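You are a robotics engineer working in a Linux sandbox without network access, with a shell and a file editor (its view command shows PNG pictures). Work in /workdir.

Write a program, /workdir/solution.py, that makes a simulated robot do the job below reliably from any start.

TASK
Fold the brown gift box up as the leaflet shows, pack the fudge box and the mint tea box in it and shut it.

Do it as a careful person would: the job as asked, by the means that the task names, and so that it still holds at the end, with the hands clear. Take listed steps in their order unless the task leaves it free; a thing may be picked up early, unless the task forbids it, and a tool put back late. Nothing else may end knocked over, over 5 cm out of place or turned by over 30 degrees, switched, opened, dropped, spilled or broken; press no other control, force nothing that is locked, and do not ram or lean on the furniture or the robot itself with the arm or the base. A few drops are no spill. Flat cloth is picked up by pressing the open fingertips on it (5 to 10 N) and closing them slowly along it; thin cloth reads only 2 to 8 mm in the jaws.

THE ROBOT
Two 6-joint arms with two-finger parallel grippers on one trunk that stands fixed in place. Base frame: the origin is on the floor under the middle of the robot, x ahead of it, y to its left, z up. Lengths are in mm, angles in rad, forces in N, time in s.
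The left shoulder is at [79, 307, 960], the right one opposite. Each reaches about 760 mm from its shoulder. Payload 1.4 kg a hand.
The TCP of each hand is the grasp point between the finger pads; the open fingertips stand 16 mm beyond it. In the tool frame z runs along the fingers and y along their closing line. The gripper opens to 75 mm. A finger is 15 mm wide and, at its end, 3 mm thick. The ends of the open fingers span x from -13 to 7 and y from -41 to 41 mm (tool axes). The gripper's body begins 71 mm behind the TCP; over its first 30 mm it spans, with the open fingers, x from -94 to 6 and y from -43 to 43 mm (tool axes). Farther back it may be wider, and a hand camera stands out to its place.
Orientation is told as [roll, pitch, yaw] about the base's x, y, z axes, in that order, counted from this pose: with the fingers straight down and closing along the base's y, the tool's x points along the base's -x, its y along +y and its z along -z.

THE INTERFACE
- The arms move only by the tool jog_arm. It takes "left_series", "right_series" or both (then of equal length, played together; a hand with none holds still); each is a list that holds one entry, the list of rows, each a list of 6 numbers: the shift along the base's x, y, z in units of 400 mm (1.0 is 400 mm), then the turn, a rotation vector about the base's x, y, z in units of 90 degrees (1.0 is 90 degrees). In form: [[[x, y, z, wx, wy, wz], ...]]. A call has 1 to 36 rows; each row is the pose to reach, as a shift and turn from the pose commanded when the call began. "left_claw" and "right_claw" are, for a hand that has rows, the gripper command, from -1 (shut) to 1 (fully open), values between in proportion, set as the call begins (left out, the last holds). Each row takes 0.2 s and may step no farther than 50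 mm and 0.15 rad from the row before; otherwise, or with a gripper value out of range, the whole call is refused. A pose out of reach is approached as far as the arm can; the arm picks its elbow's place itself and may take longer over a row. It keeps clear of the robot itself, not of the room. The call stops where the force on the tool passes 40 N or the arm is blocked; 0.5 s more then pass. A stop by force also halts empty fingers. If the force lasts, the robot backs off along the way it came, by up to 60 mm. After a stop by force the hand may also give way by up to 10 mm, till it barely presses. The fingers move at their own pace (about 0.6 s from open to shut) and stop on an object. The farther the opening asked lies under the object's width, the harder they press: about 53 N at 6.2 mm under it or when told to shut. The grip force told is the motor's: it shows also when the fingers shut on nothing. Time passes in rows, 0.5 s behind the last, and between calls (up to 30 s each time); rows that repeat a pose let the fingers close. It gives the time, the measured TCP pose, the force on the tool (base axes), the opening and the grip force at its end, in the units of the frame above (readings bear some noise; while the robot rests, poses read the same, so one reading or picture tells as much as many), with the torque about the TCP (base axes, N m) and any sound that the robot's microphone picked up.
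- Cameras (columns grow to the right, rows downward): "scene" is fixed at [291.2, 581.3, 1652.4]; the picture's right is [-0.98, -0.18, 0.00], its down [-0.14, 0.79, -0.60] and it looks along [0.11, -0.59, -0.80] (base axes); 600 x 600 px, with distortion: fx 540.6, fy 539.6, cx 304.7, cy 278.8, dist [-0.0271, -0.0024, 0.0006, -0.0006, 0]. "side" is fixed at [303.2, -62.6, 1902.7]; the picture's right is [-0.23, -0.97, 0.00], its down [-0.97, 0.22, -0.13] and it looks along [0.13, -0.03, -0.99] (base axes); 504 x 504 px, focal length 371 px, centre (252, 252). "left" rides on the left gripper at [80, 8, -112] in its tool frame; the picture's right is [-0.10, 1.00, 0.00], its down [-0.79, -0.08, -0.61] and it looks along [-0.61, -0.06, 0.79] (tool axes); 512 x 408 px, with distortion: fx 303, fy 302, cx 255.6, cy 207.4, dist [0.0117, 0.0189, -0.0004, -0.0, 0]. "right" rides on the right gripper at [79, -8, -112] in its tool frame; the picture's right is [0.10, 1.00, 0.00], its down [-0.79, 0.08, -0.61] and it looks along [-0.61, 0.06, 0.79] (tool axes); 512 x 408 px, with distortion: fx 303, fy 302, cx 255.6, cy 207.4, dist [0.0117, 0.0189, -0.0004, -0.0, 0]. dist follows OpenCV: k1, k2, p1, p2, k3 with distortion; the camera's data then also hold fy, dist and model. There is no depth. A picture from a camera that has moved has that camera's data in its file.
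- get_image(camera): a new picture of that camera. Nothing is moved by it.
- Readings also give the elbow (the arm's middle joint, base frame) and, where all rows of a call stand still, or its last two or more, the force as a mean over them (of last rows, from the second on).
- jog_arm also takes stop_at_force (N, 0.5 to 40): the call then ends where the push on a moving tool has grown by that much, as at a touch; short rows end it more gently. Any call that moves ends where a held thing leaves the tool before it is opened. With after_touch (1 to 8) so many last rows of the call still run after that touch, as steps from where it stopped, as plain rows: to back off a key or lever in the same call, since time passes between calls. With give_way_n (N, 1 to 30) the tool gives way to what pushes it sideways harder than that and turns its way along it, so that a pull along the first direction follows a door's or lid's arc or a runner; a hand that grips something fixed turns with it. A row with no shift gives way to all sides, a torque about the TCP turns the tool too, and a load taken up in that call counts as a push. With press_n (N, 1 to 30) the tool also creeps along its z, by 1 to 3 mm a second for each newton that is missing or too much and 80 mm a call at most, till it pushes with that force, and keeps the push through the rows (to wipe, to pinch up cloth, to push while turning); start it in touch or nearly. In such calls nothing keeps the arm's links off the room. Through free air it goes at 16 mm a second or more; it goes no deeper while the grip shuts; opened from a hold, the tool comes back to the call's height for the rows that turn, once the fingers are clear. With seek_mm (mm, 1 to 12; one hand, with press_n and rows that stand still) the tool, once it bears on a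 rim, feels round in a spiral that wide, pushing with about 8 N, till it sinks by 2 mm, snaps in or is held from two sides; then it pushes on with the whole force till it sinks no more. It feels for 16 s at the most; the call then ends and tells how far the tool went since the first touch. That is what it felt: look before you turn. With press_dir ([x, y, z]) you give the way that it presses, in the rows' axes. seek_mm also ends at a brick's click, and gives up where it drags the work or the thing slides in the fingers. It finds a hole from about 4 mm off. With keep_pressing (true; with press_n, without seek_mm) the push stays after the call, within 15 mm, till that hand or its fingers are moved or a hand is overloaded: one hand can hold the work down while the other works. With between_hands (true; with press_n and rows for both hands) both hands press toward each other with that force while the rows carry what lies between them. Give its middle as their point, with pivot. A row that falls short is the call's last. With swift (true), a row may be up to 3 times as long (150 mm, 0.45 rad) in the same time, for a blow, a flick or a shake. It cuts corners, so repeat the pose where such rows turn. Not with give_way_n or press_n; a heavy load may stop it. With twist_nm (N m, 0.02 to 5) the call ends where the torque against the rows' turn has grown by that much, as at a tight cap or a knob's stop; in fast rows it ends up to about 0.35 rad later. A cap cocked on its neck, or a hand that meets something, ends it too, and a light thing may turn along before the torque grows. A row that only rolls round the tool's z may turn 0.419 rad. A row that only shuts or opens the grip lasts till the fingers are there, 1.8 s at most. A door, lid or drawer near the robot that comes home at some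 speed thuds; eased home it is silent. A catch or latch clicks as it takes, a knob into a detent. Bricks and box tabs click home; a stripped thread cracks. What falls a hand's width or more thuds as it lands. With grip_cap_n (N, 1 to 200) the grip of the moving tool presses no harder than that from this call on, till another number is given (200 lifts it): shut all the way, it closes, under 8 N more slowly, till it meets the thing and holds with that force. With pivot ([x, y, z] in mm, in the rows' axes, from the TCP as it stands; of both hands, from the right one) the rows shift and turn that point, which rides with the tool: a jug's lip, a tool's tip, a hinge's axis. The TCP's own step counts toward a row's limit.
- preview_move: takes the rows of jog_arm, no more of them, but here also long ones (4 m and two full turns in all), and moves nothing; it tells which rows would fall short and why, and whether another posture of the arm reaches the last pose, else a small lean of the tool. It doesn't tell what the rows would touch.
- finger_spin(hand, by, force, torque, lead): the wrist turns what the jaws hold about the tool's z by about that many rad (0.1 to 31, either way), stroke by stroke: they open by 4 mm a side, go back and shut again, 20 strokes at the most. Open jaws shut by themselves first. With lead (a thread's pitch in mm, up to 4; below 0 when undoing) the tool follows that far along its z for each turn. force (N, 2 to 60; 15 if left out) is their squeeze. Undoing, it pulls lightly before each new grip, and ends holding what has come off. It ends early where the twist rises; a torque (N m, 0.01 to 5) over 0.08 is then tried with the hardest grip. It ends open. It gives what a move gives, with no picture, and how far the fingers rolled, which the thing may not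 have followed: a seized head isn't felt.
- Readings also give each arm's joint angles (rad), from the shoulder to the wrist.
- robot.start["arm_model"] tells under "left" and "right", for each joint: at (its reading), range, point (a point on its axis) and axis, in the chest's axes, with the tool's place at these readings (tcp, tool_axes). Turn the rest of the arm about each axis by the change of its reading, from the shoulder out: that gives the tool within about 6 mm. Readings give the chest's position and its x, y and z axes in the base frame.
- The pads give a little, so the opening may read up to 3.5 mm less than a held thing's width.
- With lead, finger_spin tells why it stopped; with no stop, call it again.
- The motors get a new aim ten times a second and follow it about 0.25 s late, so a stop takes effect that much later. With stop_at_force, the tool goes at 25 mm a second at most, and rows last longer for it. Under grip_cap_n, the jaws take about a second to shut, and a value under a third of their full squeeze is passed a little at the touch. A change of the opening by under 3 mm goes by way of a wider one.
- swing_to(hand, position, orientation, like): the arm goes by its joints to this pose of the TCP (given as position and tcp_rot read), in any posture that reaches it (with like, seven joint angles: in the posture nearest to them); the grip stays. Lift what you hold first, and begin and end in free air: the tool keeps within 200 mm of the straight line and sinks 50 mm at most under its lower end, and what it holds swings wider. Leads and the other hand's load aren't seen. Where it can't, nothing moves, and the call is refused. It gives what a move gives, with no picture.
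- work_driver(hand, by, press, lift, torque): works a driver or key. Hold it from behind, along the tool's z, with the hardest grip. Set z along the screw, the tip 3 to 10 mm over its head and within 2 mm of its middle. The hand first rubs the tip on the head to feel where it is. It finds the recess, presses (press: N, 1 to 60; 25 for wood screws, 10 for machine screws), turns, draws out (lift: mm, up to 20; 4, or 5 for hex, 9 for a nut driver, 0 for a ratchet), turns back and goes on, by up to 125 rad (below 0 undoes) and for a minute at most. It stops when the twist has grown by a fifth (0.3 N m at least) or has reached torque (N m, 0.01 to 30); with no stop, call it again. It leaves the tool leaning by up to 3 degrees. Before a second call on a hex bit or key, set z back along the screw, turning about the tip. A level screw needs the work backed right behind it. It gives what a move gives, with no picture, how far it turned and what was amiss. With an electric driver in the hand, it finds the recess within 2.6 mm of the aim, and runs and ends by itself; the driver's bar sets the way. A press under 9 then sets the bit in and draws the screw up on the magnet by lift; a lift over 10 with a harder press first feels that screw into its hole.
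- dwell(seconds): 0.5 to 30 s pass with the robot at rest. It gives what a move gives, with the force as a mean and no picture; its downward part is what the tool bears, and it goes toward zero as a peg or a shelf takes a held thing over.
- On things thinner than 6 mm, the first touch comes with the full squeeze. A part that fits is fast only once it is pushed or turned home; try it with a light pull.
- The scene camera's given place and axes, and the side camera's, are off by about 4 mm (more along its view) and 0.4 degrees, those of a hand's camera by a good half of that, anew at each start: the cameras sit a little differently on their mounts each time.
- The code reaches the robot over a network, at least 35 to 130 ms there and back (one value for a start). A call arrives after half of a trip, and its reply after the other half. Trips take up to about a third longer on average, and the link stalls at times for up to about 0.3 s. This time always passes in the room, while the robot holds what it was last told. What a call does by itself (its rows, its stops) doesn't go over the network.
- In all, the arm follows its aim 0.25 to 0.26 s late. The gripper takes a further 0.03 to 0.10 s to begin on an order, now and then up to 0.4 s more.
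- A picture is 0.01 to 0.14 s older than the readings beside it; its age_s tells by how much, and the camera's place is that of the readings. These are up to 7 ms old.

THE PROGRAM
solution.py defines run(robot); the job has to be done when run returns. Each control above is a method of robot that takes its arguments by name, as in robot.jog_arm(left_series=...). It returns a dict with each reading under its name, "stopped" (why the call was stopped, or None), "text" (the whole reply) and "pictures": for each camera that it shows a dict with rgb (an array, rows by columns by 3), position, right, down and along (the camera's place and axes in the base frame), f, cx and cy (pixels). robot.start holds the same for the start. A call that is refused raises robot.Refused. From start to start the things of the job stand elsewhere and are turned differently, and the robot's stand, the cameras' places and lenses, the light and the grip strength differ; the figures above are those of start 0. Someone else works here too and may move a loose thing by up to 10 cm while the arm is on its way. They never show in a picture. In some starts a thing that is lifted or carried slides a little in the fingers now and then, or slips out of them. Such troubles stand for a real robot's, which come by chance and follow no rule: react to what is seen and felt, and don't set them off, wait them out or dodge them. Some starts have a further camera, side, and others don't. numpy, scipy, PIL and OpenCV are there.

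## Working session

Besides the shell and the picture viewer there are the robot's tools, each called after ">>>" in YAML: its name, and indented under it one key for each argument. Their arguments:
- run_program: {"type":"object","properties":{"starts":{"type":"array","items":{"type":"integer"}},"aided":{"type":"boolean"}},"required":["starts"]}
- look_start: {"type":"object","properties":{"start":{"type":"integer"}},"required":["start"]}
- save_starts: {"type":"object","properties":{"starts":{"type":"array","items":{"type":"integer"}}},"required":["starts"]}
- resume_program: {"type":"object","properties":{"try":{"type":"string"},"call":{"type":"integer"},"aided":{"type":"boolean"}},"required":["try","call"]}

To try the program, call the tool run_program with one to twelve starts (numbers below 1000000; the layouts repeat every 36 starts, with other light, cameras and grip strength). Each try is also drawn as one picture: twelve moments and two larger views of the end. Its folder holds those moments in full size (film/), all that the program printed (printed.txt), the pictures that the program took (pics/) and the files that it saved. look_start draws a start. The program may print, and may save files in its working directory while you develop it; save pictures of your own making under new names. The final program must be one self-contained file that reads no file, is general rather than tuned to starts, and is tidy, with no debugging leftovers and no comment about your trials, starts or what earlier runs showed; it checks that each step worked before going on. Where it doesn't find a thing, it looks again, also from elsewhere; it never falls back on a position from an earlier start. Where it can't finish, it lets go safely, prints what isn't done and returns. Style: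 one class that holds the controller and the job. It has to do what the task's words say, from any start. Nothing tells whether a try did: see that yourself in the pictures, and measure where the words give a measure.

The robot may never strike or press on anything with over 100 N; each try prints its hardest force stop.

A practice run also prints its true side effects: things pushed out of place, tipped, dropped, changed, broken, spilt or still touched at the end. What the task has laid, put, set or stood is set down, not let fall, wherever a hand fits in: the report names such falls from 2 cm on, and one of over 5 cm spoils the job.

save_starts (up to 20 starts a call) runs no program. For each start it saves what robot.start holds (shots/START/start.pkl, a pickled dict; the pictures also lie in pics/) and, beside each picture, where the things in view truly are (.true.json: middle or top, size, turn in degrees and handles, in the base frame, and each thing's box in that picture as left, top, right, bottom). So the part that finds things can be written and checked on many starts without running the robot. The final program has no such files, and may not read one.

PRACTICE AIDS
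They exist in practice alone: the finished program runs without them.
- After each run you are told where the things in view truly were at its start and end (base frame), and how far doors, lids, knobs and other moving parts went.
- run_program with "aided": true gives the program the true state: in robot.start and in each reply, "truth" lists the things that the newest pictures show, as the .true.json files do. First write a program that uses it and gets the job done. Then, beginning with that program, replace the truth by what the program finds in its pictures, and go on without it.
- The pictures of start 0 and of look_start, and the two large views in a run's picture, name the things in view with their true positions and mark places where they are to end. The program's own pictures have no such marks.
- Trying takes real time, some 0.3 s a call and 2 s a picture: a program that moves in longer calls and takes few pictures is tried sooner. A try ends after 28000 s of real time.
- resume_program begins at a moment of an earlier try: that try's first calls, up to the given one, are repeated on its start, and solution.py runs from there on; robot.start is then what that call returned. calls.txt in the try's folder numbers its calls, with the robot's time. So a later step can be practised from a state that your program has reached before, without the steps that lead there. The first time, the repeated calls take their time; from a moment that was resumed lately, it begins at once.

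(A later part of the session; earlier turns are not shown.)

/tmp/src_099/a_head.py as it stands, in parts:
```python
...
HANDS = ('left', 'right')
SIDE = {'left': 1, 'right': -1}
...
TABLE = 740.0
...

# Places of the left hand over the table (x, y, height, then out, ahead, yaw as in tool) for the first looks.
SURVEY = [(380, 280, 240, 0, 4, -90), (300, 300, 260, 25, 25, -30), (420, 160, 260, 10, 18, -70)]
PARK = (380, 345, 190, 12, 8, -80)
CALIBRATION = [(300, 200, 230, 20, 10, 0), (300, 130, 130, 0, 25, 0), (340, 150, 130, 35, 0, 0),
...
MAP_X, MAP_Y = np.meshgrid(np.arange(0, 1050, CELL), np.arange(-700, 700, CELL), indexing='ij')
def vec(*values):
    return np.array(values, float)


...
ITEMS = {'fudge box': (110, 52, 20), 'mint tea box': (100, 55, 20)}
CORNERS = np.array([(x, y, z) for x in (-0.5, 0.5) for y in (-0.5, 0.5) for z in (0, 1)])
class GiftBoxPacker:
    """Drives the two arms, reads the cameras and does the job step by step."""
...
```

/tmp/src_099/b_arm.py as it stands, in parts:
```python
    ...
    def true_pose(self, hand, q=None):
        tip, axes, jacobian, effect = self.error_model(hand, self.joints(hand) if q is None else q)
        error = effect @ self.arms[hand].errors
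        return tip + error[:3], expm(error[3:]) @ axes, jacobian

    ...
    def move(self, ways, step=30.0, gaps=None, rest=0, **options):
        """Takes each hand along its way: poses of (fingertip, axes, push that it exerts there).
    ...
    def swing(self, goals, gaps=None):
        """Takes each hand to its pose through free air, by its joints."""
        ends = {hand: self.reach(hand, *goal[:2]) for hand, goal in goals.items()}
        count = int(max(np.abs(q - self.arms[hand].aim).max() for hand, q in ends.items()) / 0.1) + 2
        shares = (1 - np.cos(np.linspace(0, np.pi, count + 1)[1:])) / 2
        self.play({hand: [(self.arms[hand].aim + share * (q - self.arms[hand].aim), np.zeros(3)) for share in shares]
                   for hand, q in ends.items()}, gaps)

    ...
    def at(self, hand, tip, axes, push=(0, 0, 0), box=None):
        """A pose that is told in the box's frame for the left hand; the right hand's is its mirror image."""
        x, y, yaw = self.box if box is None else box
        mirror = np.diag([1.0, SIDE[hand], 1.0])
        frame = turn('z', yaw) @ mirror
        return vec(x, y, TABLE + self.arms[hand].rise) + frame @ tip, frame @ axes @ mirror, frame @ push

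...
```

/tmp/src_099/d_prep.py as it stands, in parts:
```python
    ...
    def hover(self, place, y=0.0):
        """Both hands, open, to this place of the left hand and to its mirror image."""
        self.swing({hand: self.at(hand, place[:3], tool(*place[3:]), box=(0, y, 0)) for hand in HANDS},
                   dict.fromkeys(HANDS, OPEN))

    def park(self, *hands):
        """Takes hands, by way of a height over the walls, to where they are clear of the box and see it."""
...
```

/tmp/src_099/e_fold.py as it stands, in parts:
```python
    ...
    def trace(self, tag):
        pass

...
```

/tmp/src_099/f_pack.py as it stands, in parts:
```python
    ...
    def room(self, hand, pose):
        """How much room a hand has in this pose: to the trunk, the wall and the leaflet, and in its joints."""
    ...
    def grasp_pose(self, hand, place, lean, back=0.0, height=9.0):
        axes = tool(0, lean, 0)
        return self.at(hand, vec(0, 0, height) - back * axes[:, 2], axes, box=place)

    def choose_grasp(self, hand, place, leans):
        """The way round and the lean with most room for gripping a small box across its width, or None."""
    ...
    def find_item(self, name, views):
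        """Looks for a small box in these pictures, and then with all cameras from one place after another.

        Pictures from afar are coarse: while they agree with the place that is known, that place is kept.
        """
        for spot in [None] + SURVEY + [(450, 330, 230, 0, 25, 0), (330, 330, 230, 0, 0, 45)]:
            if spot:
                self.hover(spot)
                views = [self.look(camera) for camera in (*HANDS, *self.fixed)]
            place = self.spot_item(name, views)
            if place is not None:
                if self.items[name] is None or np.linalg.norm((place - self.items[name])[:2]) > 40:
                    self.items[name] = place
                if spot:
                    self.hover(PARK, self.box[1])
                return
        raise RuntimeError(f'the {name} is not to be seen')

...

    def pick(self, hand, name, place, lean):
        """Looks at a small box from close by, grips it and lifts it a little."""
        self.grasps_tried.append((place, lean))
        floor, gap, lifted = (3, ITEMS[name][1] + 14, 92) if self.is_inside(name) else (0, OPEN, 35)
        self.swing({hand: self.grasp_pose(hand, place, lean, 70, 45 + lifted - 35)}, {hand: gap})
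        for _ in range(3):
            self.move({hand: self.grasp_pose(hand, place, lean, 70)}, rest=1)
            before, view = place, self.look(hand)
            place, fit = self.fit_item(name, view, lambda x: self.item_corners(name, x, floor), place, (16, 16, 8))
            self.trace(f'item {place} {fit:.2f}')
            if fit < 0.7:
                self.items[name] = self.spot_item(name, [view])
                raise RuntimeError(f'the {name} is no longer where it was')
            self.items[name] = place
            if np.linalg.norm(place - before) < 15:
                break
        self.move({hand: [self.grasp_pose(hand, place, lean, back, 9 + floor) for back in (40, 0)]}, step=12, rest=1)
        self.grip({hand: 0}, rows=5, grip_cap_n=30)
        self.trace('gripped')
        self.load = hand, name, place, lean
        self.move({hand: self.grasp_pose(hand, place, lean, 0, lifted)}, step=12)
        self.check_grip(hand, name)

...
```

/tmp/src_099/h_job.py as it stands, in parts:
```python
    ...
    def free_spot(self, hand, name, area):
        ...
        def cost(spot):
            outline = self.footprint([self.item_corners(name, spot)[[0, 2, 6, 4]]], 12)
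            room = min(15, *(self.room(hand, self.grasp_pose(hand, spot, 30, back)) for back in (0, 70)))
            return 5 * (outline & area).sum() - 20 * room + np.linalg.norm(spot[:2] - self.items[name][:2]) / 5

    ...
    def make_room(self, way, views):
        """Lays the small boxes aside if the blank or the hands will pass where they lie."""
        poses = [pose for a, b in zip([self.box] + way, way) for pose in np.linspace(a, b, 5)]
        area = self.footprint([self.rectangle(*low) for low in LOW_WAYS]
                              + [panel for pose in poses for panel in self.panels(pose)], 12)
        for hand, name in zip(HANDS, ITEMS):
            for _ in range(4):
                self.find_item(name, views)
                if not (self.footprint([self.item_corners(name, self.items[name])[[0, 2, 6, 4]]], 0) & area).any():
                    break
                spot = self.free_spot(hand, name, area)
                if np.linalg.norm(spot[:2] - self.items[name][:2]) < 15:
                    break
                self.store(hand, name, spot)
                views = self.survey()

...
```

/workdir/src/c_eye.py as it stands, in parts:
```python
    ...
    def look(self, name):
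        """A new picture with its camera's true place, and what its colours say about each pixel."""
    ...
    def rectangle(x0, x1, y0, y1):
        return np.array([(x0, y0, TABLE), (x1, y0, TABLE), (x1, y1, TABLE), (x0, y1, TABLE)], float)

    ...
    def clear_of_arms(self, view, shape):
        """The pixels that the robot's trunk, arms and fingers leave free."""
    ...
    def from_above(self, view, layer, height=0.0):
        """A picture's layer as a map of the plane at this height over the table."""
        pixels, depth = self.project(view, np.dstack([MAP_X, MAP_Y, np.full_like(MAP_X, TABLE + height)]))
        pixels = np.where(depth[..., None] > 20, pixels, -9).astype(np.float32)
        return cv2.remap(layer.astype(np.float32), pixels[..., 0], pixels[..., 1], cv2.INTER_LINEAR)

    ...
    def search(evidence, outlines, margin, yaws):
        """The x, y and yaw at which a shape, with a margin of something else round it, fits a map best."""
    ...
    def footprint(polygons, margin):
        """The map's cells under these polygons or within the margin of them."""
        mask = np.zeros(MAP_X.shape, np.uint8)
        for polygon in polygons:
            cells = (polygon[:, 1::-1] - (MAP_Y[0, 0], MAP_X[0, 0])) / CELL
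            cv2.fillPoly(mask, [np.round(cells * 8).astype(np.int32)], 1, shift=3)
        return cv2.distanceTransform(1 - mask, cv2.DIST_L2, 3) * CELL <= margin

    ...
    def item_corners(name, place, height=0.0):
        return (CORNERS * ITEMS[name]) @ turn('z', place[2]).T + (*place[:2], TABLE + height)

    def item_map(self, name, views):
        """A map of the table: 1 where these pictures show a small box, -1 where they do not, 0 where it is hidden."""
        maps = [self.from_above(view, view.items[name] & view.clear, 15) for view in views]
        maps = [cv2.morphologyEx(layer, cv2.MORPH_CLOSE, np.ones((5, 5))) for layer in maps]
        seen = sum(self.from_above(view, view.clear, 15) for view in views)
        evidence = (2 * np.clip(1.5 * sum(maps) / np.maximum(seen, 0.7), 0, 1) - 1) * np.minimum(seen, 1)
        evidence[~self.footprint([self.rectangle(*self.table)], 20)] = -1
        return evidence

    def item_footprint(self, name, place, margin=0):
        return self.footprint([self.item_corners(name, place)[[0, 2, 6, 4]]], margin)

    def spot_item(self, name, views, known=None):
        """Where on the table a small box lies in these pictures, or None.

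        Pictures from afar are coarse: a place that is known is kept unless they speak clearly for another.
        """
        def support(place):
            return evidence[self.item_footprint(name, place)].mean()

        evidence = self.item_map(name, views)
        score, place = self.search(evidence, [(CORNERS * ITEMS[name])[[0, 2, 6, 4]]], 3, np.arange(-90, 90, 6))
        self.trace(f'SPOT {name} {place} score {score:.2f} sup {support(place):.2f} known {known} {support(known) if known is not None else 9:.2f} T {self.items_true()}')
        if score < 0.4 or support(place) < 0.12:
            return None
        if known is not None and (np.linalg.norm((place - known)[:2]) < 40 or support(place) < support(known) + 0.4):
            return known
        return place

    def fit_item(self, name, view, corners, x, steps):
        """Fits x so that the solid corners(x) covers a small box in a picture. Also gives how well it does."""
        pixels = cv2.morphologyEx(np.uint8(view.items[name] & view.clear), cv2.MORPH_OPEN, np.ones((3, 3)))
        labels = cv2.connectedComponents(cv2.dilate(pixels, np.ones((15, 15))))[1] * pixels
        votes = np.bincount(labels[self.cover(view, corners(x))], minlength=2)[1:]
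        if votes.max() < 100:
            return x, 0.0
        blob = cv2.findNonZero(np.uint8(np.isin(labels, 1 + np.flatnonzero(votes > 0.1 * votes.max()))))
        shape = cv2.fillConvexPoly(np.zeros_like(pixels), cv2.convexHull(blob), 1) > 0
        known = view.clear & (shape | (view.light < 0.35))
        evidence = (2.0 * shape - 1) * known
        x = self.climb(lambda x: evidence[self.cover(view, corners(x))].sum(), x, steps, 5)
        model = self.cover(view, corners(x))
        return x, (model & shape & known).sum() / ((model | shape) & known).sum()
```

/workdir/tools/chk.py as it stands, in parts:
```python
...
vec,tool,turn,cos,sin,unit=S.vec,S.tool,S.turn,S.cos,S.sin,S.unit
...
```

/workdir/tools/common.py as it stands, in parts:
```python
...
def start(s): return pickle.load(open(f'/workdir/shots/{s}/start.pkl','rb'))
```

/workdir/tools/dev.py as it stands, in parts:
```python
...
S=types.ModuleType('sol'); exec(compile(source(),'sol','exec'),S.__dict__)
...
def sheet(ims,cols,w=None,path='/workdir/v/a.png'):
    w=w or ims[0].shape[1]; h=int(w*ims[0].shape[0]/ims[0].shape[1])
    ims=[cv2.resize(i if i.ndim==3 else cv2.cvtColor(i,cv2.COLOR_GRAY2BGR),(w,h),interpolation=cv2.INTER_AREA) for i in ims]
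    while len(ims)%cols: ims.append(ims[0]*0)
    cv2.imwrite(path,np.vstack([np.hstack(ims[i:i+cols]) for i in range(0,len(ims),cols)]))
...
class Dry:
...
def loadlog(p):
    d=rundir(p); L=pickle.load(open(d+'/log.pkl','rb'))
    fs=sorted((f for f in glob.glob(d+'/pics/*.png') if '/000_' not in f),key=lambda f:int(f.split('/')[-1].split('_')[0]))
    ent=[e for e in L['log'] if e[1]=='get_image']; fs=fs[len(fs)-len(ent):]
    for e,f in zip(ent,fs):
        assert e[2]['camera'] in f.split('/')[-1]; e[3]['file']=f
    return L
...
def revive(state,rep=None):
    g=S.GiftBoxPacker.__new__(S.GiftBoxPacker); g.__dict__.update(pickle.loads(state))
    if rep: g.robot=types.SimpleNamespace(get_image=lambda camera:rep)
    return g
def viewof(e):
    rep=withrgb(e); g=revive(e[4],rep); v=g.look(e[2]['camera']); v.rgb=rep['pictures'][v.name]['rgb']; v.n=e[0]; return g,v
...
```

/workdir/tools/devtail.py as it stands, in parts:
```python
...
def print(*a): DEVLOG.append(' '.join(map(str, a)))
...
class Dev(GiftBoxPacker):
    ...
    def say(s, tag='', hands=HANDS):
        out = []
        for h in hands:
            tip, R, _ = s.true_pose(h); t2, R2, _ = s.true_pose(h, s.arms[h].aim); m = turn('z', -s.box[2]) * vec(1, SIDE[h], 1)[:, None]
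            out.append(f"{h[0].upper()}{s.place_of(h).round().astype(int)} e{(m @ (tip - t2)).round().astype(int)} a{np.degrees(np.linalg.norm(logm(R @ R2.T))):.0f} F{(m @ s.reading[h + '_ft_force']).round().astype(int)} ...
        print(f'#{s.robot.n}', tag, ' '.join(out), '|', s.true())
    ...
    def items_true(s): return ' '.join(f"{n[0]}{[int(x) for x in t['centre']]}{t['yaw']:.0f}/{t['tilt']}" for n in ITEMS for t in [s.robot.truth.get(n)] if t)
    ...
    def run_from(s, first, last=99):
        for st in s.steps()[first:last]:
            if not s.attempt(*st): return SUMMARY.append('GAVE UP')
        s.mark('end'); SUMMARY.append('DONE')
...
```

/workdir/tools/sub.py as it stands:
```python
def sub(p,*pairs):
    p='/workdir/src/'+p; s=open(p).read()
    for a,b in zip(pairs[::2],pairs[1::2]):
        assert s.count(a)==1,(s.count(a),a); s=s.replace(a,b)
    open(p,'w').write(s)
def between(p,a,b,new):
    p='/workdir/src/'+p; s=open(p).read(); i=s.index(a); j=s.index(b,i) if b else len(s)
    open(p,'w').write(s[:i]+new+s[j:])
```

>>> run_program:
  starts: [123]
  aided: true

```text
start 123: the program ran to its end; ended at 188 s after 157 calls; force stops 0; side effects: none; picture: runs/101_start123/film.png
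truly, at the start (base frame, mm): brown gift box middle [342.0, 152.0, 741.0], turned -98.0 degrees; fudge box middle [334.0, 500.0, 750.0], turned -122.0 degrees; brown gift box inside top [346.0, 151.0, 743.0], turned -98.0 degrees; mint tea box middle [452.0, -168.0, 750.0], turned 114.0 degrees; brown gift box left front ear middle [267.0, 293.0, 741.0], turned to -0.0 degrees (shut 90.0, open 0.0); brown gift box left outer wall middle [362.0, 287.0, 741.0], turned to 0.0 degrees (shut 90.0, open 0.0); brown gift box left wall top middle [367.0, 322.0, 741.0], turned to 0.0 degrees (shut 90.0, open 0.0); brown gift box front wall middle [247.0, 166.0, 741.0], turned to 0.0 degrees (shut 90.0, open 0.0); brown gift box left inner wall middle [372.0, 357.0, 741.0], turned to 0.0 degrees (shut 90.0, open 0.0); brown gift box right wall top middle [317.0, -18.0, 741.0], turned to 0.0 degrees (shut 90.0, open 0.0); brown gift box right outer wall middle [322.0, 17.0, 741.0], turned to 0.0 degrees (shut 90.0, open 0.0); brown gift box right inner wall middle [312.0, -53.0, 741.0], turned to 0.0 degrees (shut 90.0, open 0.0); brown gift box right front ear middle [229.0, 39.0, 741.0], turned to -0.0 degrees (shut 90.0, open 0.0); brown gift box left back ear middle [455.0, 265.0, 741.0], turned to 0.0 degrees (shut 90.0, open 0.0); brown gift box right back ear middle [417.0, 11.0, 741.0], turned to 0.0 degrees (shut 90.0, open 0.0); brown gift box back wall middle [438.0, 138.0, 741.0], turned to -0.0 degrees (shut 90.0, open 0.0)
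truly, at the end (base frame, mm): brown gift box middle [348.0, 55.0, 742.0], turned -68.0 degrees; fudge box middle [334.0, 500.0, 750.0], turned -122.0 degrees; brown gift box inside top [352.0, 57.0, 743.0], turned -68.0 degrees; mint tea box middle [459.0, -414.0, 750.0], turned -179.0 degrees; brown gift box right inner wall middle [425.0, -137.0, 742.0], turned to 0.2 degrees (shut 90.0, open 0.0); brown gift box right wall top middle [412.0, -104.0, 742.0], turned to -0.2 degrees (shut 90.0, open 0.0); box leaflet middle [645.0, -244.0, 873.0], turned -98.0 degrees; brown gift box left inner wall middle [272.0, 248.0, 742.0], turned to 0.4 degrees (shut 90.0, open 0.0); brown gift box right front ear middle [307.0, -99.0, 742.0], turned to 0.0 degrees (shut 90.0, open 0.0); brown gift box left back ear middle [389.0, 210.0, 742.0], turned to 0.1 degrees (shut 90.0, open 0.0); brown gift box left lid wing middle [484.0, 235.0, 742.0], turned to 0.0 degrees (shut 90.0, open 0.0); brown gift box left wall top middle [285.0, 215.0, 742.0], turned to -0.4 degrees (shut 90.0, open 0.0); brown gift box right outer wall middle [399.0, -71.0, 742.0], turned to 0.0 degrees (shut 90.0, open 0.0); brown gift box left outer wall middle [298.0, 182.0, 742.0], turned to 0.0 degrees (shut 90.0, open 0.0); brown gift box right back ear middle [484.0, -29.0, 742.0], turned to 0.0 degrees (shut 90.0, open 0.0); brown gift box left front ear middle [212.0, 140.0, 742.0], turned to 0.0 degrees (shut 90.0, open 0.0)
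truly, parts that move: brown gift box left front ear turns from 90 (shut) to 0 (open) degrees: -0 at the start, -0 to -0 on the way, 0 at the end; brown gift box left outer wall turns from 90 (shut) to 0 (open) degrees: 0 at the start, 0 to 0 on the way, 0 at the end; brown gift box left wall top turns from 90 (shut) to 0 (open) degrees: 0 at the start, -0.5 to 0 on the way, -0.4 at the end; brown gift box front wall turns from 90 (shut) to 0 (open) degrees: 0 at the start, 0 to 0 on the way, 0 at the end; brown gift box left inner wall turns from 90 (shut) to 0 (open) degrees: 0 at the start, 0 to 0.5 on the way, 0.4 at the end; brown gift box right wall top turns from 90 (shut) to 0 (open) degrees: 0 at the start, -0.2 to 0 on the way, -0.2 at the end; brown gift box right outer wall turns from 90 (shut) to 0 (open) degrees: 0 at the start, 0 to 0 on the way, 0 at the end; brown gift box right inner wall turns from 90 (shut) to 0 (open) degrees: 0 at the start, 0 to 0.2 on the way, 0.2 at the end
[1 #101 pick<store<make_room: the mint tea box is no longer where it was] [1 #115 pick<store<make_room: the mint tea box is no longer where it was] [1 #129 pick<store<make_room: the mint tea box is no longer where it was] [1 #143 pick<store<make_room: the mint tea box is no longer where it was] [1 #157 pick<store<make_room: the mint tea box is no longer where it was] DIED SystemError('enough')
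```

```bash
cd /workdir && grep -E "SPOT|item |in hand" runs/101_start123/dev.txt | sed -E 's/ [LR]\[.*//' | cut -c1-190
```

```text
#45 SPOT fudge box [345. 495.  54.] score 0.76 sup 0.94 known None 9.00 T f[334, 500, 750]-122/0 m[452, -168, 750]114/0
#45 SPOT mint tea box [ 455. -175.  -66.] score 0.81 sup 0.88 known None 9.00 T f[334, 500, 750]-122/0 m[452, -168, 750]114/0
#49 item [ 455. -175.  -66.] 0.96
#54 in hand [0.  0.5] 0.92
#64 SPOT mint tea box [ 465. -430.    0.] score 0.64 sup 0.74 known None 9.00 T f[334, 500, 750]-122/0 m[460, -416, 750]-179/0
#76 SPOT fudge box [340. 495.  54.] score 0.76 sup 0.95 known None 9.00 T f[334, 500, 750]-122/0 m[460, -416, 750]-179/0
#76 SPOT mint tea box [ 465. -375.    0.] score 0.61 sup 0.75 known None 9.00 T f[334, 500, 750]-122/0 m[460, -416, 750]-179/0
#80 item [ 460.8 -425.3    0.8] 0.93
#82 item [ 459.2 -426.9    0.1] 0.96
#87 in hand [ 0.8 -0.5] 0.93
#97 SPOT mint tea box [ 465. -365.    0.] score 0.59 sup 0.83 known None 9.00 T f[334, 500, 750]-122/0 m[459, -414, 750]-179/0
#101 item [ 465. -365.    0.] 0.00
#101 SPOT mint tea box [ 450. -425.    0.] score 0.80 sup 0.83 known None 9.00 T f[334, 500, 750]-122/0 m[459, -414, 750]-179/0
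#111 SPOT fudge box [340. 495.  54.] score 0.73 sup 0.95 known None 9.00 T f[334, 500, 750]-122/0 m[459, -414, 750]-179/0
#111 SPOT mint tea box [ 455. -365.    0.] score 0.62 sup 0.86 known None 9.00 T f[334, 500, 750]-122/0 m[459, -414, 750]-179/0
#115 item [ 455. -365.    0.] 0.00
#115 SPOT mint tea box [ 455. -425.    0.] score 0.82 sup 0.81 known None 9.00 T f[334, 500, 750]-122/0 m[459, -414, 750]-179/0
#125 SPOT fudge box [340. 495.  54.] score 0.73 sup 0.95 known None 9.00 T f[334, 500, 750]-122/0 m[459, -414, 750]-179/0
#125 SPOT mint tea box [ 455. -365.    0.] score 0.61 sup 0.86 known None 9.00 T f[334, 500, 750]-122/0 m[459, -414, 750]-179/0
#129 item [ 455. -365.    0.] 0.00
#129 SPOT mint tea box [ 455. -425.    0.] score 0.79 sup 0.71 known None 9.00 T f[334, 500, 750]-122/0 m[459, -414, 750]-179/0
#139 SPOT fudge box [340. 495.  54.] score 0.74 sup 0.95 known None 9.00 T f[334, 500, 750]-122/0 m[459, -414, 750]-179/0
#139 SPOT mint tea box [ 455. -365.    0.] score 0.61 sup 0.86 known None 9.00 T f[334, 500, 750]-122/0 m[459, -414, 750]-179/0
#143 item [ 455. -365.    0.] 0.00
#143 SPOT mint tea box [ 455. -425.    0.] score 0.81 sup 0.75 known None 9.00 T f[334, 500, 750]-122/0 m[459, -414, 750]-179/0
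#153 SPOT fudge box [340. 495.  54.] score 0.71 sup 0.93 known None 9.00 T f[334, 500, 750]-122/0 m[459, -414, 750]-179/0
#153 SPOT mint tea box [ 455. -365.    0.] score 0.62 sup 0.85 known None 9.00 T f[334, 500, 750]-122/0 m[459, -414, 750]-179/0
#157 item [ 455. -365.    0.] 0.00
#157 SPOT mint tea box [ 445. -430.    0.] score 0.81 sup 0.89 known None 9.00 T f[334, 500, 750]-122/0 m[459, -414, 750]-179/0
```

```bash
cd /workdir/tools && cat > /tmp/t1.py <<'EOF'
import sys; sys.path.insert(0,'/workdir/tools')
from dev import *
S.GiftBoxPacker.items_true=lambda s:''
L=loadlog('101_start123')
for e in L['log']:
    if e[1]=='get_image' and (93<=e[0]<=97 or 60<=e[0]<=64 or 41<=e[0]<=45):
        g,v=viewof(e)
        for n in S.ITEMS:
            m=g.from_above(v,v.items[n]&v.clear,15)*g.footprint([g.rectangle(*g.table)],20)
            if m.sum()>20:
                c=np.array([(m*S.MAP_X).sum(),(m*S.MAP_Y).sum()])/m.sum(); d=np.r_[c,755]-v.position
                print(e[0],v.name,n,c,int(m.sum()),'d2/h',int(d@d/-d[2]))
# coverage of the hand cameras
from chk import *
g=revive(L['marks']['1'][1]); g.robot=Dry(start(0)); g.robot.job=g
e=[e for e in L['log'] if e[1]=='get_image' and e[2]['camera']=='right'][-2]; _,v0=viewof(e)
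e=[e for e in L['log'] if e[1]=='get_image' and e[2]['camera']=='left'][-1]; _,v1=viewof(e)
ims=[];tot=0
for spot in [S.PARK]+S.SURVEY+[(450, 330, 230, 0, 25, 0), (330, 330, 230, 0, 0, 45)]:
    g.hover(spot); seen=0
    for h,w in (('right',v0),('left',v1)):
        v=S.copy(w); tip,R,_=g.true_pose(h); v.position=tip+R@w.tool.T@(w.position-w.tip); v.axes=R@w.tool.T@w.axes
        v.clear=g.clear_of_arms(v,w.clear.shape)
        d=np.dstack([S.MAP_X,S.MAP_Y,S.MAP_X*0+755])-v.position; s=(d**2).sum(2)/-d[...,2]
        seen=np.maximum(seen,g.from_above(v,v.clear,15)*np.where(s<1300,1,0.35))
    tot=np.maximum(tot,seen); ims.append(seen)
ims.append(tot); out=[]
for m in ims:
    im=cv2.cvtColor(np.uint8(m*255),cv2.COLOR_GRAY2BGR); cv2.rectangle(im,(20,30),(260,150),(0,0,255),1); out.append(im[::-1,::-1].copy())
sheet(out,4)
EOF
python3 /tmp/t1.py
```

```text
42 left fudge box [339.  482.3] 190 d2/h 326
42 left mint tea box [ 446.2 -144.6] 290 d2/h 2305
43 right fudge box [346.5 479.4] 386 d2/h 2471
43 right mint tea box [ 455.9 -176.2] 227 d2/h 370
44 scene fudge box [342.1 496.4] 292 d2/h 970
45 side fudge box [343.4 494.9] 271 d2/h 1401
45 side mint tea box [ 451.2 -138.1] 43 d2/h 1214
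61 left fudge box [336.5 478.9] 169 d2/h 325
61 left mint tea box [ 453.8 -339. ] 136 d2/h 3454
62 right fudge box [354.9 481.2] 378 d2/h 2486
63 scene fudge box [342.1 496.3] 292 d2/h 970
64 side fudge box [341.9 493.6] 266 d2/h 1399
64 side mint tea box [ 473.7 -432.8] 182 d2/h 1362
94 left mint tea box [ 460.5 -371.6] 289 d2/h 3050
95 right fudge box [349.6 446.2] 243 d2/h 2847
96 scene fudge box [342.1 496.4] 293 d2/h 970
97 side fudge box [331.5 484.2] 200 d2/h 1387
```

View /workdir/v/a.png

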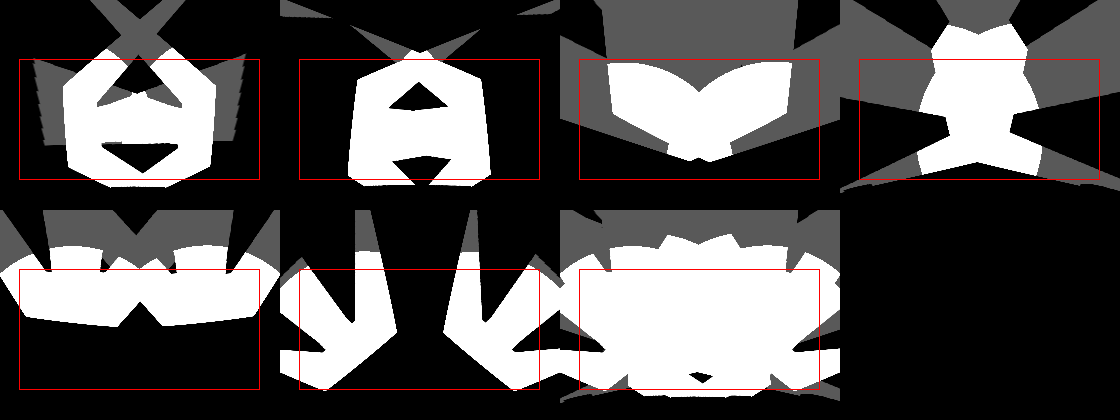

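```bash
cd /workdir/tools && cat /tmp/d5.py | head -40; cat > /tmp/t2.py <<'EOF'
import sys; sys.path.insert(0,'/workdir/tools')
from chk import *
L=loadlog('101_start123')
g=revive(L['marks']['1'][1]); g.robot=Dry(start(0)); g.robot.job=g
print(g.table,g.leaflet)
e=[e for e in L['log'] if e[1]=='get_image' and e[2]['camera']=='right'][-2]; _,v0=viewof(e)
e=[e for e in L['log'] if e[1]=='get_image' and e[2]['camera']=='left'][-1]; _,v1=viewof(e)
ims=[];tot=0
for spot in [S.PARK,(330, 330, 230, 0, 0, 45),(340,340,260,0,-10,0),(380,280,260,0,0,70),(340,300,260,-15,-10,0),(450, 330, 230, 0, 25, 0),(380,300,250,-10,-15,20)]:
    try: g.hover(spot)
    except Exception as ex: print(spot,ex); continue
    seen=0
    print(spot,[round(g.room(h,g.at(h,spot[:3],tool(*spot[3:]),box=(0,0,0)))) for h in S.HANDS])
    for h,w in (('right',v0),('left',v1)):
        v=S.copy(w); tip,R,_=g.true_pose(h); v.position=tip+R@w.tool.T@(w.position-w.tip); v.axes=R@w.tool.T@w.axes
        v.clear=g.clear_of_arms(v,w.clear.shape)
        d=np.dstack([S.MAP_X,S.MAP_Y,S.MAP_X*0+755])-v.position; s=(d**2).sum(2)/-d[...,2]
        seen=np.maximum(seen,g.from_above(v,v.clear,15)*np.where(s<1300,1,0.35))
    tot=np.maximum(tot,seen); ims.append(seen)
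ims.append(tot); out=[]
for m in ims:
    im=cv2.cvtColor(np.uint8(m*255),cv2.COLOR_GRAY2BGR); cv2.rectangle(im,(20,30),(260,150),(0,0,255),1); out.append(im[::-1,::-1].copy())
sheet(out,4)
EOF
python3 /tmp/t2.py
```

```text
import sys; sys.path.insert(0,'/tmp')
from d4 import *
for s in map(int,sys.argv[1:]):
    g=job(s,chk=False); log=[]
    st,dr,dn=g.store,g.drag,g.turn_near
    def store(h,n,spot): log.append(f'{n[0]}{g.items[n].round().astype(int)}->{spot[:2].astype(int)}'); st(h,n,spot)
    def drag(p): log.append(f'D{p.round().astype(int)}'); dr(p)
    def near(h,n):
        p=g.items[n].copy(); log.append("near"); dn(h,n); b=np.degrees(np.arctan2(abs(p[1])-289,p[0]-76)); g.items[n]=vec(p[0]-18,p[1],b+0.25*((p[2]-b+90)%180-90))
    g.store,g.drag,g.turn_near=store,drag,near
    try:
        g.lay_blank(); log.append('|'); g.box=S.SIDES_PLACE.copy(); g.angles.update({k:90 for k in g.angles if 'lid' not in k and k not in('floor','tuck flap')})
        for h,n in zip(S.HANDS,S.ITEMS): g.pack_item(h,n)
    except RuntimeError as e: import traceback; log.append(f'ERR {e} '+str([f.name for f in traceback.extract_tb(e.__traceback__)][1:]))
    print(s,' '.join(log),flush=True)
(np.float64(165.0), np.float64(835.0), np.float64(-500.0), np.float64(695.0)) [583.8 -51.3  -6.5]
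(380, 345, 190, 12, 8, -80) [41, 39]
(330, 330, 230, 0, 0, 45) [10, 15]Traceback (most recent call last):
  File "/tmp/t2.py", line 13, in <module>
    print(spot,[round(g.room(h,g.at(h,spot[:3],tool(*spot[3:]),box=(0,0,0)))) for h in S.HANDS])
                ~~~~~^^^^^^^^^^^^^^^^^^^^^^^^^^^^^^^^^^^^^^^^^^^^^^^^^^^^^^^^
OverflowError: cannot convert float infinity to integer
```

View /workdir/v/a.png

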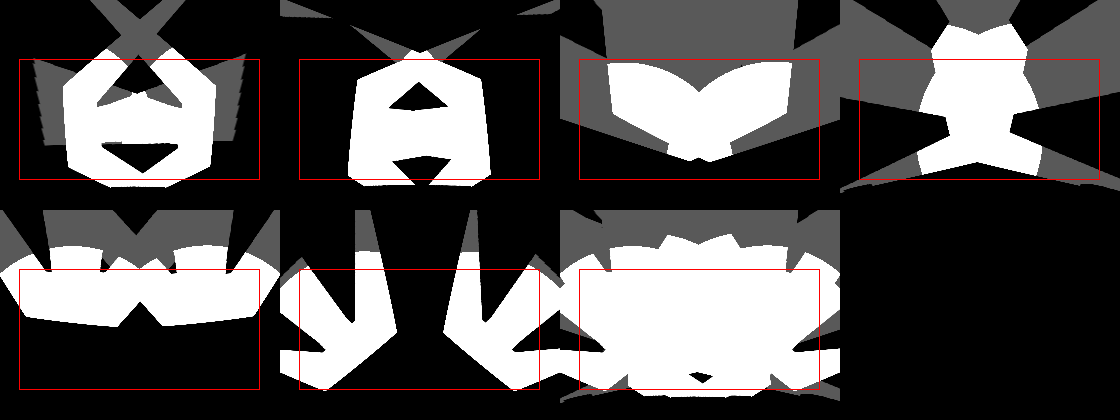

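```bash
cd /workdir/tools && cat > /tmp/t2.py <<'EOF'
import sys; sys.path.insert(0,'/workdir/tools')
from chk import *
import itertools
L=loadlog('101_start123')
g=revive(L['marks']['1'][1]); g.robot=Dry(start(0)); g.robot.job=g
e=[e for e in L['log'] if e[1]=='get_image' and e[2]['camera']=='right'][-2]; _,v0=viewof(e)
def cover(spot):
    g.hover(spot); w=v0; h='right'
    v=S.copy(w); tip,R,_=g.true_pose(h); v.position=tip+R@w.tool.T@(w.position-w.tip); v.axes=R@w.tool.T@w.axes
    v.clear=g.clear_of_arms(v,w.clear.shape)
    d=np.dstack([S.MAP_X,S.MAP_Y,S.MAP_X*0+755])-v.position; s=(d**2).sum(2)/-d[...,2]
    return (g.from_above(v,v.clear,15)>0.5)&(s<1300)
want=(S.MAP_X>170)&(S.MAP_X<720)&(S.MAP_Y<-100)&(S.MAP_Y>-600); n=want.sum(); want&=~cover(S.PARK); print(want.sum()/n)
C={}
for spot in itertools.product((280,340,400),(300,350),(220,),(-20,0),(0,20),(0,30,60)):
    r=min(g.room(h,g.at(h,spot[:3],tool(*spot[3:]),box=(0,0,0))) for h in S.HANDS)
    if r>12: C[spot]=cover(spot),r
for _ in range(4):
    s=max(C,key=lambda s:(C[s][0]&want).sum()); want&=~C[s][0]; print(s,round(C[s][1]),round(want.sum()/n,3))
EOF
python3 /tmp/t2.py
```

```text
0.5310907237512742
(280, 350, 220, 0, 0, 30) 15 0.103
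(280, 350, 220, 0, 0, 0) 15 0.018
(280, 300, 220, 0, 0, 60) 14 0.005
(340, 300, 220, 0, 0, 30) 14 0.001
```

```bash
cd /workdir && python3 - <<'EOF'
import sys; sys.path.insert(0,'/workdir/tools')
from sub import *
between('c_eye.py','    def item_map(self','    def fit_item(self','''    def item_footprint(self, name, place, margin=0):
        return self.footprint([self.item_corners(name, place)[[0, 2, 6, 4]]], margin)

    @staticmethod
    def in_range(view):
        """Where on the table a picture places things well: a hand's camera does not where its view grazes."""
        x, y, z = view.position - (0, 0, TABLE)
        return ((MAP_X - x) ** 2 + (MAP_Y - y) ** 2 + z ** 2 < 1300 * z) | (view.name not in HANDS)

    def spot_item(self, name, views):
        """Where on the table a small box lies in these pictures, or None."""
        found = seen = 0
        for view in views:
            layer, near = self.from_above(view, view.items[name] & view.clear, 15), self.in_range(view)
            found = found + near * cv2.morphologyEx(layer, cv2.MORPH_CLOSE, np.ones((5, 5)))
            seen = seen + near * self.from_above(view, view.clear, 15)
        evidence = (2 * np.clip(1.5 * found / np.maximum(seen, 0.7), 0, 1) - 1) * np.minimum(seen, 1)
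        evidence[~self.footprint([self.rectangle(*self.table)], 20)] = -1
        score, place = self.search(evidence, [(CORNERS * ITEMS[name])[[0, 2, 6, 4]]], 3, np.arange(-90, 90, 6))
        self.trace(f'SPOT {name} {place} score {score:.2f} sup {evidence[self.item_footprint(name, place)].mean():.2f} T {self.items_true()}')
        return place if score > 0.4 and evidence[self.item_footprint(name, place)].mean() > 0.25 else None

''')
sub('f_pack.py','''        for spot in [None] + SURVEY + [(450, 330, 230, 0, 25, 0), (330, 330, 230, 0, 0, 45)]:
''','''        for spot in [None] + LOOKOUTS + SURVEY:
''','''            before, view = place, self.look(hand)
            place, fit = self.fit_item(name, view, lambda x: self.item_corners(name, x, floor), place, (16, 16, 8))
            self.trace(f'item {place} {fit:.2f}')
            if fit < 0.7:
                self.items[name] = self.spot_item(name, [view])
                raise RuntimeError(f'the {name} is no longer where it was')
            self.items[name] = place
''','''            before, place = place, self.look_closely(hand, name, place, floor)
            self.items[name] = place
            if place is None or self.room(hand, self.grasp_pose(hand, place, lean)) < -15:
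                raise RuntimeError(f'the {name} is no longer where it was')
''','''    def pick(self, hand, name, place, lean):
''','''    def look_closely(self, hand, name, place, floor):
        """Where a small box lies that is expected at this place under a hand, or None if it is not in the picture."""
        def fit_from(guess):
            return self.fit_item(name, view, lambda x: self.item_corners(name, x, floor), guess, (16, 16, 8))

        view = self.look(hand)
        found, fit = fit_from(place)
        self.trace(f'item {found} {fit:.2f}')
        guess = self.spot_item(name, [view]) if fit < 0.7 else None
        if guess is not None:
            found, fit = fit_from(vec(*guess[:2], place[2] + (guess[2] - place[2] + 90) % 180 - 90))
            self.trace(f'item again {found} {fit:.2f}')
        return found if fit >= 0.7 else None

    def pick(self, hand, name, place, lean):
''')
sub('h_job.py','''(self.footprint([self.item_corners(name, self.items[name])[[0, 2, 6, 4]]], 0) & area)''','''(self.item_footprint(name, self.items[name]) & area)''','''self.footprint([self.item_corners(name, spot)[[0, 2, 6, 4]]], 12)''','''self.item_footprint(name, spot, 12)''')
sub('a_head.py','''PARK = (380''','''LOOKOUTS = [(295, 350, 220, 0, 0, 30), (295, 350, 220, 0, 0, 0), (295, 300, 220, 0, 0, 60)]
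PARK = (380''','''as in tool) for the first looks.''','''as in tool) from which it looks.''')
EOF
grep -n "def footprint" -A10 src/c_eye.py
cat > exp/s2.py <<'EOF'
def experiment(g):
    g.run_from(0, 2)
    for spot in LOOKOUTS + SURVEY:
        g.hover(spot); g.say(f'look {spot}')
        views = [g.look(h) for h in HANDS]
        for n in ITEMS: g.spot_item(n, views)
    g.hover(PARK, g.box[1])
    for hand, n in zip(HANDS, ITEMS):
        for off in ((0, -55, 0), (-60, 20, 25), (40, -40, -20)):
            try:
                place, lean = g.choose_grasp(hand, g.items[n] + vec(*off) * (1, SIDE[hand], 1), (30, 15))
            except TypeError: continue
            g.swing({hand: g.grasp_pose(hand, place, lean, 70, 45)}); g.move({hand: g.grasp_pose(hand, place, lean, 70)}, rest=1)
            print('CLOSE', n, place, g.look_closely(hand, n, place, 0), g.items[n])
            g.park(hand)
EOF
python3 tools/build.py s2
```

```text
326:    def footprint(polygons, margin):
327-        """The map's cells under these polygons or within the margin of them."""
328-        mask = np.zeros(MAP_X.shape, np.uint8)
329-        for polygon in polygons:
330-            cells = (polygon[:, 1::-1] - (MAP_Y[0, 0], MAP_X[0, 0])) / CELL
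331-            cv2.fillPoly(mask, [np.round(cells * 8).astype(np.int32)], 1, shift=3)
332-        return cv2.distanceTransform(1 - mask, cv2.DIST_L2, 3) * CELL <= margin
333-
334-    def leaflet_faces(self):
335-        """The leaflet's foot and its leaning board."""
336-        width, depth, height = LEAFLET
```

>>> run_program:
  starts: [123]
  aided: true

```text
start 123: the program ran to its end; ended at 194 s after 126 calls; force stops 0; side effects: none; picture: runs/102_start123/film.png
truly, at the start (base frame, mm): brown gift box middle [342.0, 152.0, 741.0], turned -98.0 degrees; fudge box middle [334.0, 500.0, 750.0], turned -122.0 degrees; brown gift box inside top [346.0, 151.0, 743.0], turned -98.0 degrees; mint tea box middle [452.0, -168.0, 750.0], turned 114.0 degrees; brown gift box left front ear middle [267.0, 293.0, 741.0], turned to -0.0 degrees (shut 90.0, open 0.0); brown gift box left outer wall middle [362.0, 287.0, 741.0], turned to 0.0 degrees (shut 90.0, open 0.0); brown gift box left wall top middle [367.0, 322.0, 741.0], turned to 0.0 degrees (shut 90.0, open 0.0); brown gift box front wall middle [247.0, 166.0, 741.0], turned to 0.0 degrees (shut 90.0, open 0.0); brown gift box left inner wall middle [372.0, 357.0, 741.0], turned to 0.0 degrees (shut 90.0, open 0.0); brown gift box right wall top middle [317.0, -18.0, 741.0], turned to 0.0 degrees (shut 90.0, open 0.0); brown gift box right outer wall middle [322.0, 17.0, 741.0], turned to 0.0 degrees (shut 90.0, open 0.0); brown gift box right inner wall middle [312.0, -53.0, 741.0], turned to 0.0 degrees (shut 90.0, open 0.0); brown gift box right front ear middle [229.0, 39.0, 741.0], turned to -0.0 degrees (shut 90.0, open 0.0); brown gift box left back ear middle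 [455.0, 265.0, 741.0], turned to 0.0 degrees (shut 90.0, open 0.0); brown gift box right back ear middle [417.0, 11.0, 741.0], turned to 0.0 degrees (shut 90.0, open 0.0); brown gift box back wall middle [438.0, 138.0, 741.0], turned to -0.0 degrees (shut 90.0, open 0.0)
truly, at the end (base frame, mm): brown gift box middle [348.0, 54.0, 742.0], turned -69.0 degrees; fudge box middle [334.0, 500.0, 750.0], turned -122.0 degrees; brown gift box inside top [351.0, 56.0, 743.0], turned -69.0 degrees; mint tea box middle [457.0, -415.0, 750.0], turned -180.0 degrees; brown gift box right inner wall middle [423.0, -139.0, 742.0], turned to 0.2 degrees (shut 90.0, open 0.0); brown gift box left inner wall middle [272.0, 247.0, 742.0], turned to 0.3 degrees (shut 90.0, open 0.0); brown gift box right wall top middle [410.0, -106.0, 742.0], turned to -0.2 degrees (shut 90.0, open 0.0); brown gift box left back ear middle [390.0, 209.0, 742.0], turned to 0.0 degrees (shut 90.0, open 0.0); brown gift box left lid wing middle [485.0, 232.0, 742.0], turned to 0.0 degrees (shut 90.0, open 0.0); brown gift box left wall top middle [285.0, 214.0, 742.0], turned to -0.3 degrees (shut 90.0, open 0.0); brown gift box right front ear middle [306.0, -100.0, 742.0], turned to 0.0 degrees (shut 90.0, open 0.0); box leaflet middle [645.0, -244.0, 873.0], turned -98.0 degrees; brown gift box right outer wall middle [397.0, -73.0, 742.0], turned to 0.0 degrees (shut 90.0, open 0.0); brown gift box left outer wall middle [298.0, 181.0, 742.0], turned to 0.0 degrees (shut 90.0, open 0.0); brown gift box right back ear middle [483.0, -31.0, 742.0], turned to 0.0 degrees (shut 90.0, open 0.0); brown gift box left front ear middle [212.0, 139.0, 742.0], turned to 0.0 degrees (shut 90.0, open 0.0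)
truly, parts that move: brown gift box left front ear turns from 90 (shut) to 0 (open) degrees: -0 at the start, -0 to -0 on the way, 0 at the end; brown gift box left outer wall turns from 90 (shut) to 0 (open) degrees: 0 at the start, 0 to 0 on the way, 0 at the end; brown gift box left wall top turns from 90 (shut) to 0 (open) degrees: 0 at the start, -0.5 to 0 on the way, -0.3 at the end; brown gift box front wall turns from 90 (shut) to 0 (open) degrees: 0 at the start, 0 to 0 on the way, 0 at the end; brown gift box left inner wall turns from 90 (shut) to 0 (open) degrees: 0 at the start, 0 to 0.5 on the way, 0.3 at the end; brown gift box right wall top turns from 90 (shut) to 0 (open) degrees: 0 at the start, -0.2 to 0 on the way, -0.2 at the end; brown gift box right outer wall turns from 90 (shut) to 0 (open) degrees: 0 at the start, 0 to 0 on the way, 0 at the end; brown gift box right inner wall turns from 90 (shut) to 0 (open) degrees: 0 at the start, 0 to 0.2 on the way, 0.2 at the end
DONE
```

```bash
cd /workdir && grep -E "SPOT|item |in hand|CLOSE|look |NOTE" runs/102_start123/dev.txt | sed -E '/look /!s/ [LR]\[.*//; s/ \| .*//' | cut -c1-170
```

```text
#45 SPOT fudge box [340. 495.  60.] score 0.86 sup 0.98 T f[334, 500, 750]-122/0 m[452, -168, 750]114/0
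#45 SPOT mint tea box [ 455. -175.  -66.] score 0.84 sup 0.94 T f[334, 500, 750]-122/0 m[452, -168, 750]114/0
   #46 NOTE ['every row is in reach']
#49 item [ 455.5 -176.5  -66.5] 0.98
#54 in hand [0.8 0. ] 0.92
#64 SPOT mint tea box [ 460. -430.    0.] score 0.65 sup 0.70 T f[334, 500, 750]-122/0 m[457, -415, 750]-180/0
#76 SPOT fudge box [340. 495.  54.] score 0.85 sup 0.95 T f[334, 500, 750]-122/0 m[457, -415, 750]-180/0
#76 SPOT mint tea box [ 195. -485.    0.] score 0.32 sup -0.02 T f[334, 500, 750]-122/0 m[457, -415, 750]-180/0
#81 SPOT mint tea box [ 455. -430.    0.] score 0.87 sup 0.99 T f[334, 500, 750]-122/0 m[457, -415, 750]-180/0
#83 look (295, 350, 220, 0, 0, 30) L[ 53 306 220] e[0 1 0] a0 F[ 0 -1  0] g75.0 R[-196  349  220] e[ 0 -1  0] a0 F[ 0  0 -2] g75.1
#85 SPOT fudge box [340. 490.  60.] score 0.65 sup 0.58 T f[334, 500, 750]-122/0 m[457, -415, 750]-180/0
#85 SPOT mint tea box [ 455. -430.    0.] score 0.93 sup 0.99 T f[334, 500, 750]-122/0 m[457, -415, 750]-180/0
#86 look (295, 350, 220, 0, 0, 0) L[ 53 304 220] e[0 0 0] a1 F[-1  0 -1] g75.0 R[-196  350  219] e[ 0  0 -1] a1 F[-2  0 -1] g75.1
#88 SPOT fudge box [345. 495.  60.] score 0.91 sup 0.94 T f[334, 500, 750]-122/0 m[457, -415, 750]-180/0
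#88 SPOT mint tea box [ 455. -430.    0.] score 0.54 sup 0.48 T f[334, 500, 750]-122/0 m[457, -415, 750]-180/0
#89 look (295, 300, 220, 0, 0, 60) L[ 35 259 220] e[0 1 0] a0 F[3 0 2] g75.0 R[-177  303  221] e[1 1 1] a0 F[1 2 1] g75.1
#91 SPOT fudge box [345. 495.  60.] score 0.73 sup 0.94 T f[334, 500, 750]-122/0 m[457, -415, 750]-180/0
#91 SPOT mint tea box [ 455. -430.    0.] score 0.76 sup 0.93 T f[334, 500, 750]-122/0 m[457, -415, 750]-180/0
#92 look (380, 280, 240, 0, 4, -90) L[107 209 237] e[ 0  0 -3] a1 F[-1  1 -1] g75.0 R[-90 315 239] e[ 2  1 -1] a0 F[-2 -1 -1] g75.1
#94 SPOT fudge box [210. -85. -42.] score 0.27 sup -0.05 T f[334, 500, 750]-122/0 m[457, -415, 750]-180/0
#94 SPOT mint tea box [210.  70.  42.] score 0.26 sup -0.06 T f[334, 500, 750]-122/0 m[457, -415, 750]-180/0
#95 look (300, 300, 260, 25, 25, -30) L[ 39 258 261] e[0 2 1] a1 F[0 0 1] g75.0 R[-175  305  261] e[-2  1  1] a1 F[2 0 1] g75.1
#97 SPOT fudge box [ 670. -490.    0.] score 0.33 sup -0.01 T f[334, 500, 750]-122/0 m[457, -415, 750]-180/0
#97 SPOT mint tea box [ 655. -490.    0.] score 0.33 sup -0.04 T f[334, 500, 750]-122/0 m[457, -415, 750]-180/0
#98 look (420, 160, 260, 10, 18, -70) L[102  83 254] e[ 0  0 -6] a1 F[-1  2 -1] g75.0 R[ -8 215 259] e[ 4 -1 -1] a0 F[-3  0 -2] g75.1
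#100 SPOT fudge box [ 165. -150.   78.] score 0.31 sup -0.11 T f[334, 500, 750]-122/0 m[457, -415, 750]-180/0
#100 SPOT mint tea box [ 165. -145.   78.] score 0.31 sup -0.10 T f[334, 500, 750]-122/0 m[457, -415, 750]-180/0
   #102 NOTE ['every row is in reach']
#105 item [344.2 502.2  57.2] 0.97
CLOSE fudge box [340. 440.  60.] [344.2 502.2  57.2] [340. 495.  60.]
   #107 NOTE ['every row is in reach']
#110 item [344. 501.  54.] 0.93
CLOSE fudge box [280. 515.  85.] [344. 501.  54.] [340. 495.  60.]
   #112 NOTE ['every row is in reach']
#115 item [346.1 499.1  56.1] 0.97
CLOSE fudge box [380. 455.  40.] [346.1 499.1  56.1] [340. 495.  60.]
   #117 NOTE ['every row is in reach']
#120 item [ 459.5 -424.5    1.5] 0.95
CLOSE mint tea box [ 460. -370.    0.] [ 459.5 -424.5    1.5] [ 460. -425.    0.]
   #122 NOTE ['every row is in reach']
#125 item [ 458.1 -424.9    0.1] 0.97
CLOSE mint tea box [ 500. -385.  -20.] [ 458.1 -424.9    0.1] [ 460. -425.    0.]
```

```bash
cd /workdir && sed -i "/self.trace(f'SPOT/d" src/c_eye.py && cat > /tmp/t3.py <<'EOF'
import sys; sys.path.insert(0,'/workdir/tools')
from dev import *
L=loadlog('101_start123')
for e in L['log']:
    if e[0] in (101,115,129,143,157):
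        g,v=viewof(e); print(e[0],g.look_closely('right','mint tea box',S.vec(455,-365,0),0))
EOF
python3 /tmp/t3.py; python3 tools/final.py; cp solution.py /tmp/final_103.py; rm -rf /tmp/src_103; cp -r src /tmp/src_103
```

```text
101 [ 462.1 -424.9    1.1]
115 [ 463.1 -424.9    0.1]
129 [ 460.9 -425.1   -0.1]
143 [ 459.3 -422.7    1.2]
157 [ 470.9 -426.1   -1.1]
1812 lines, longest 120 , over 125: 0
```

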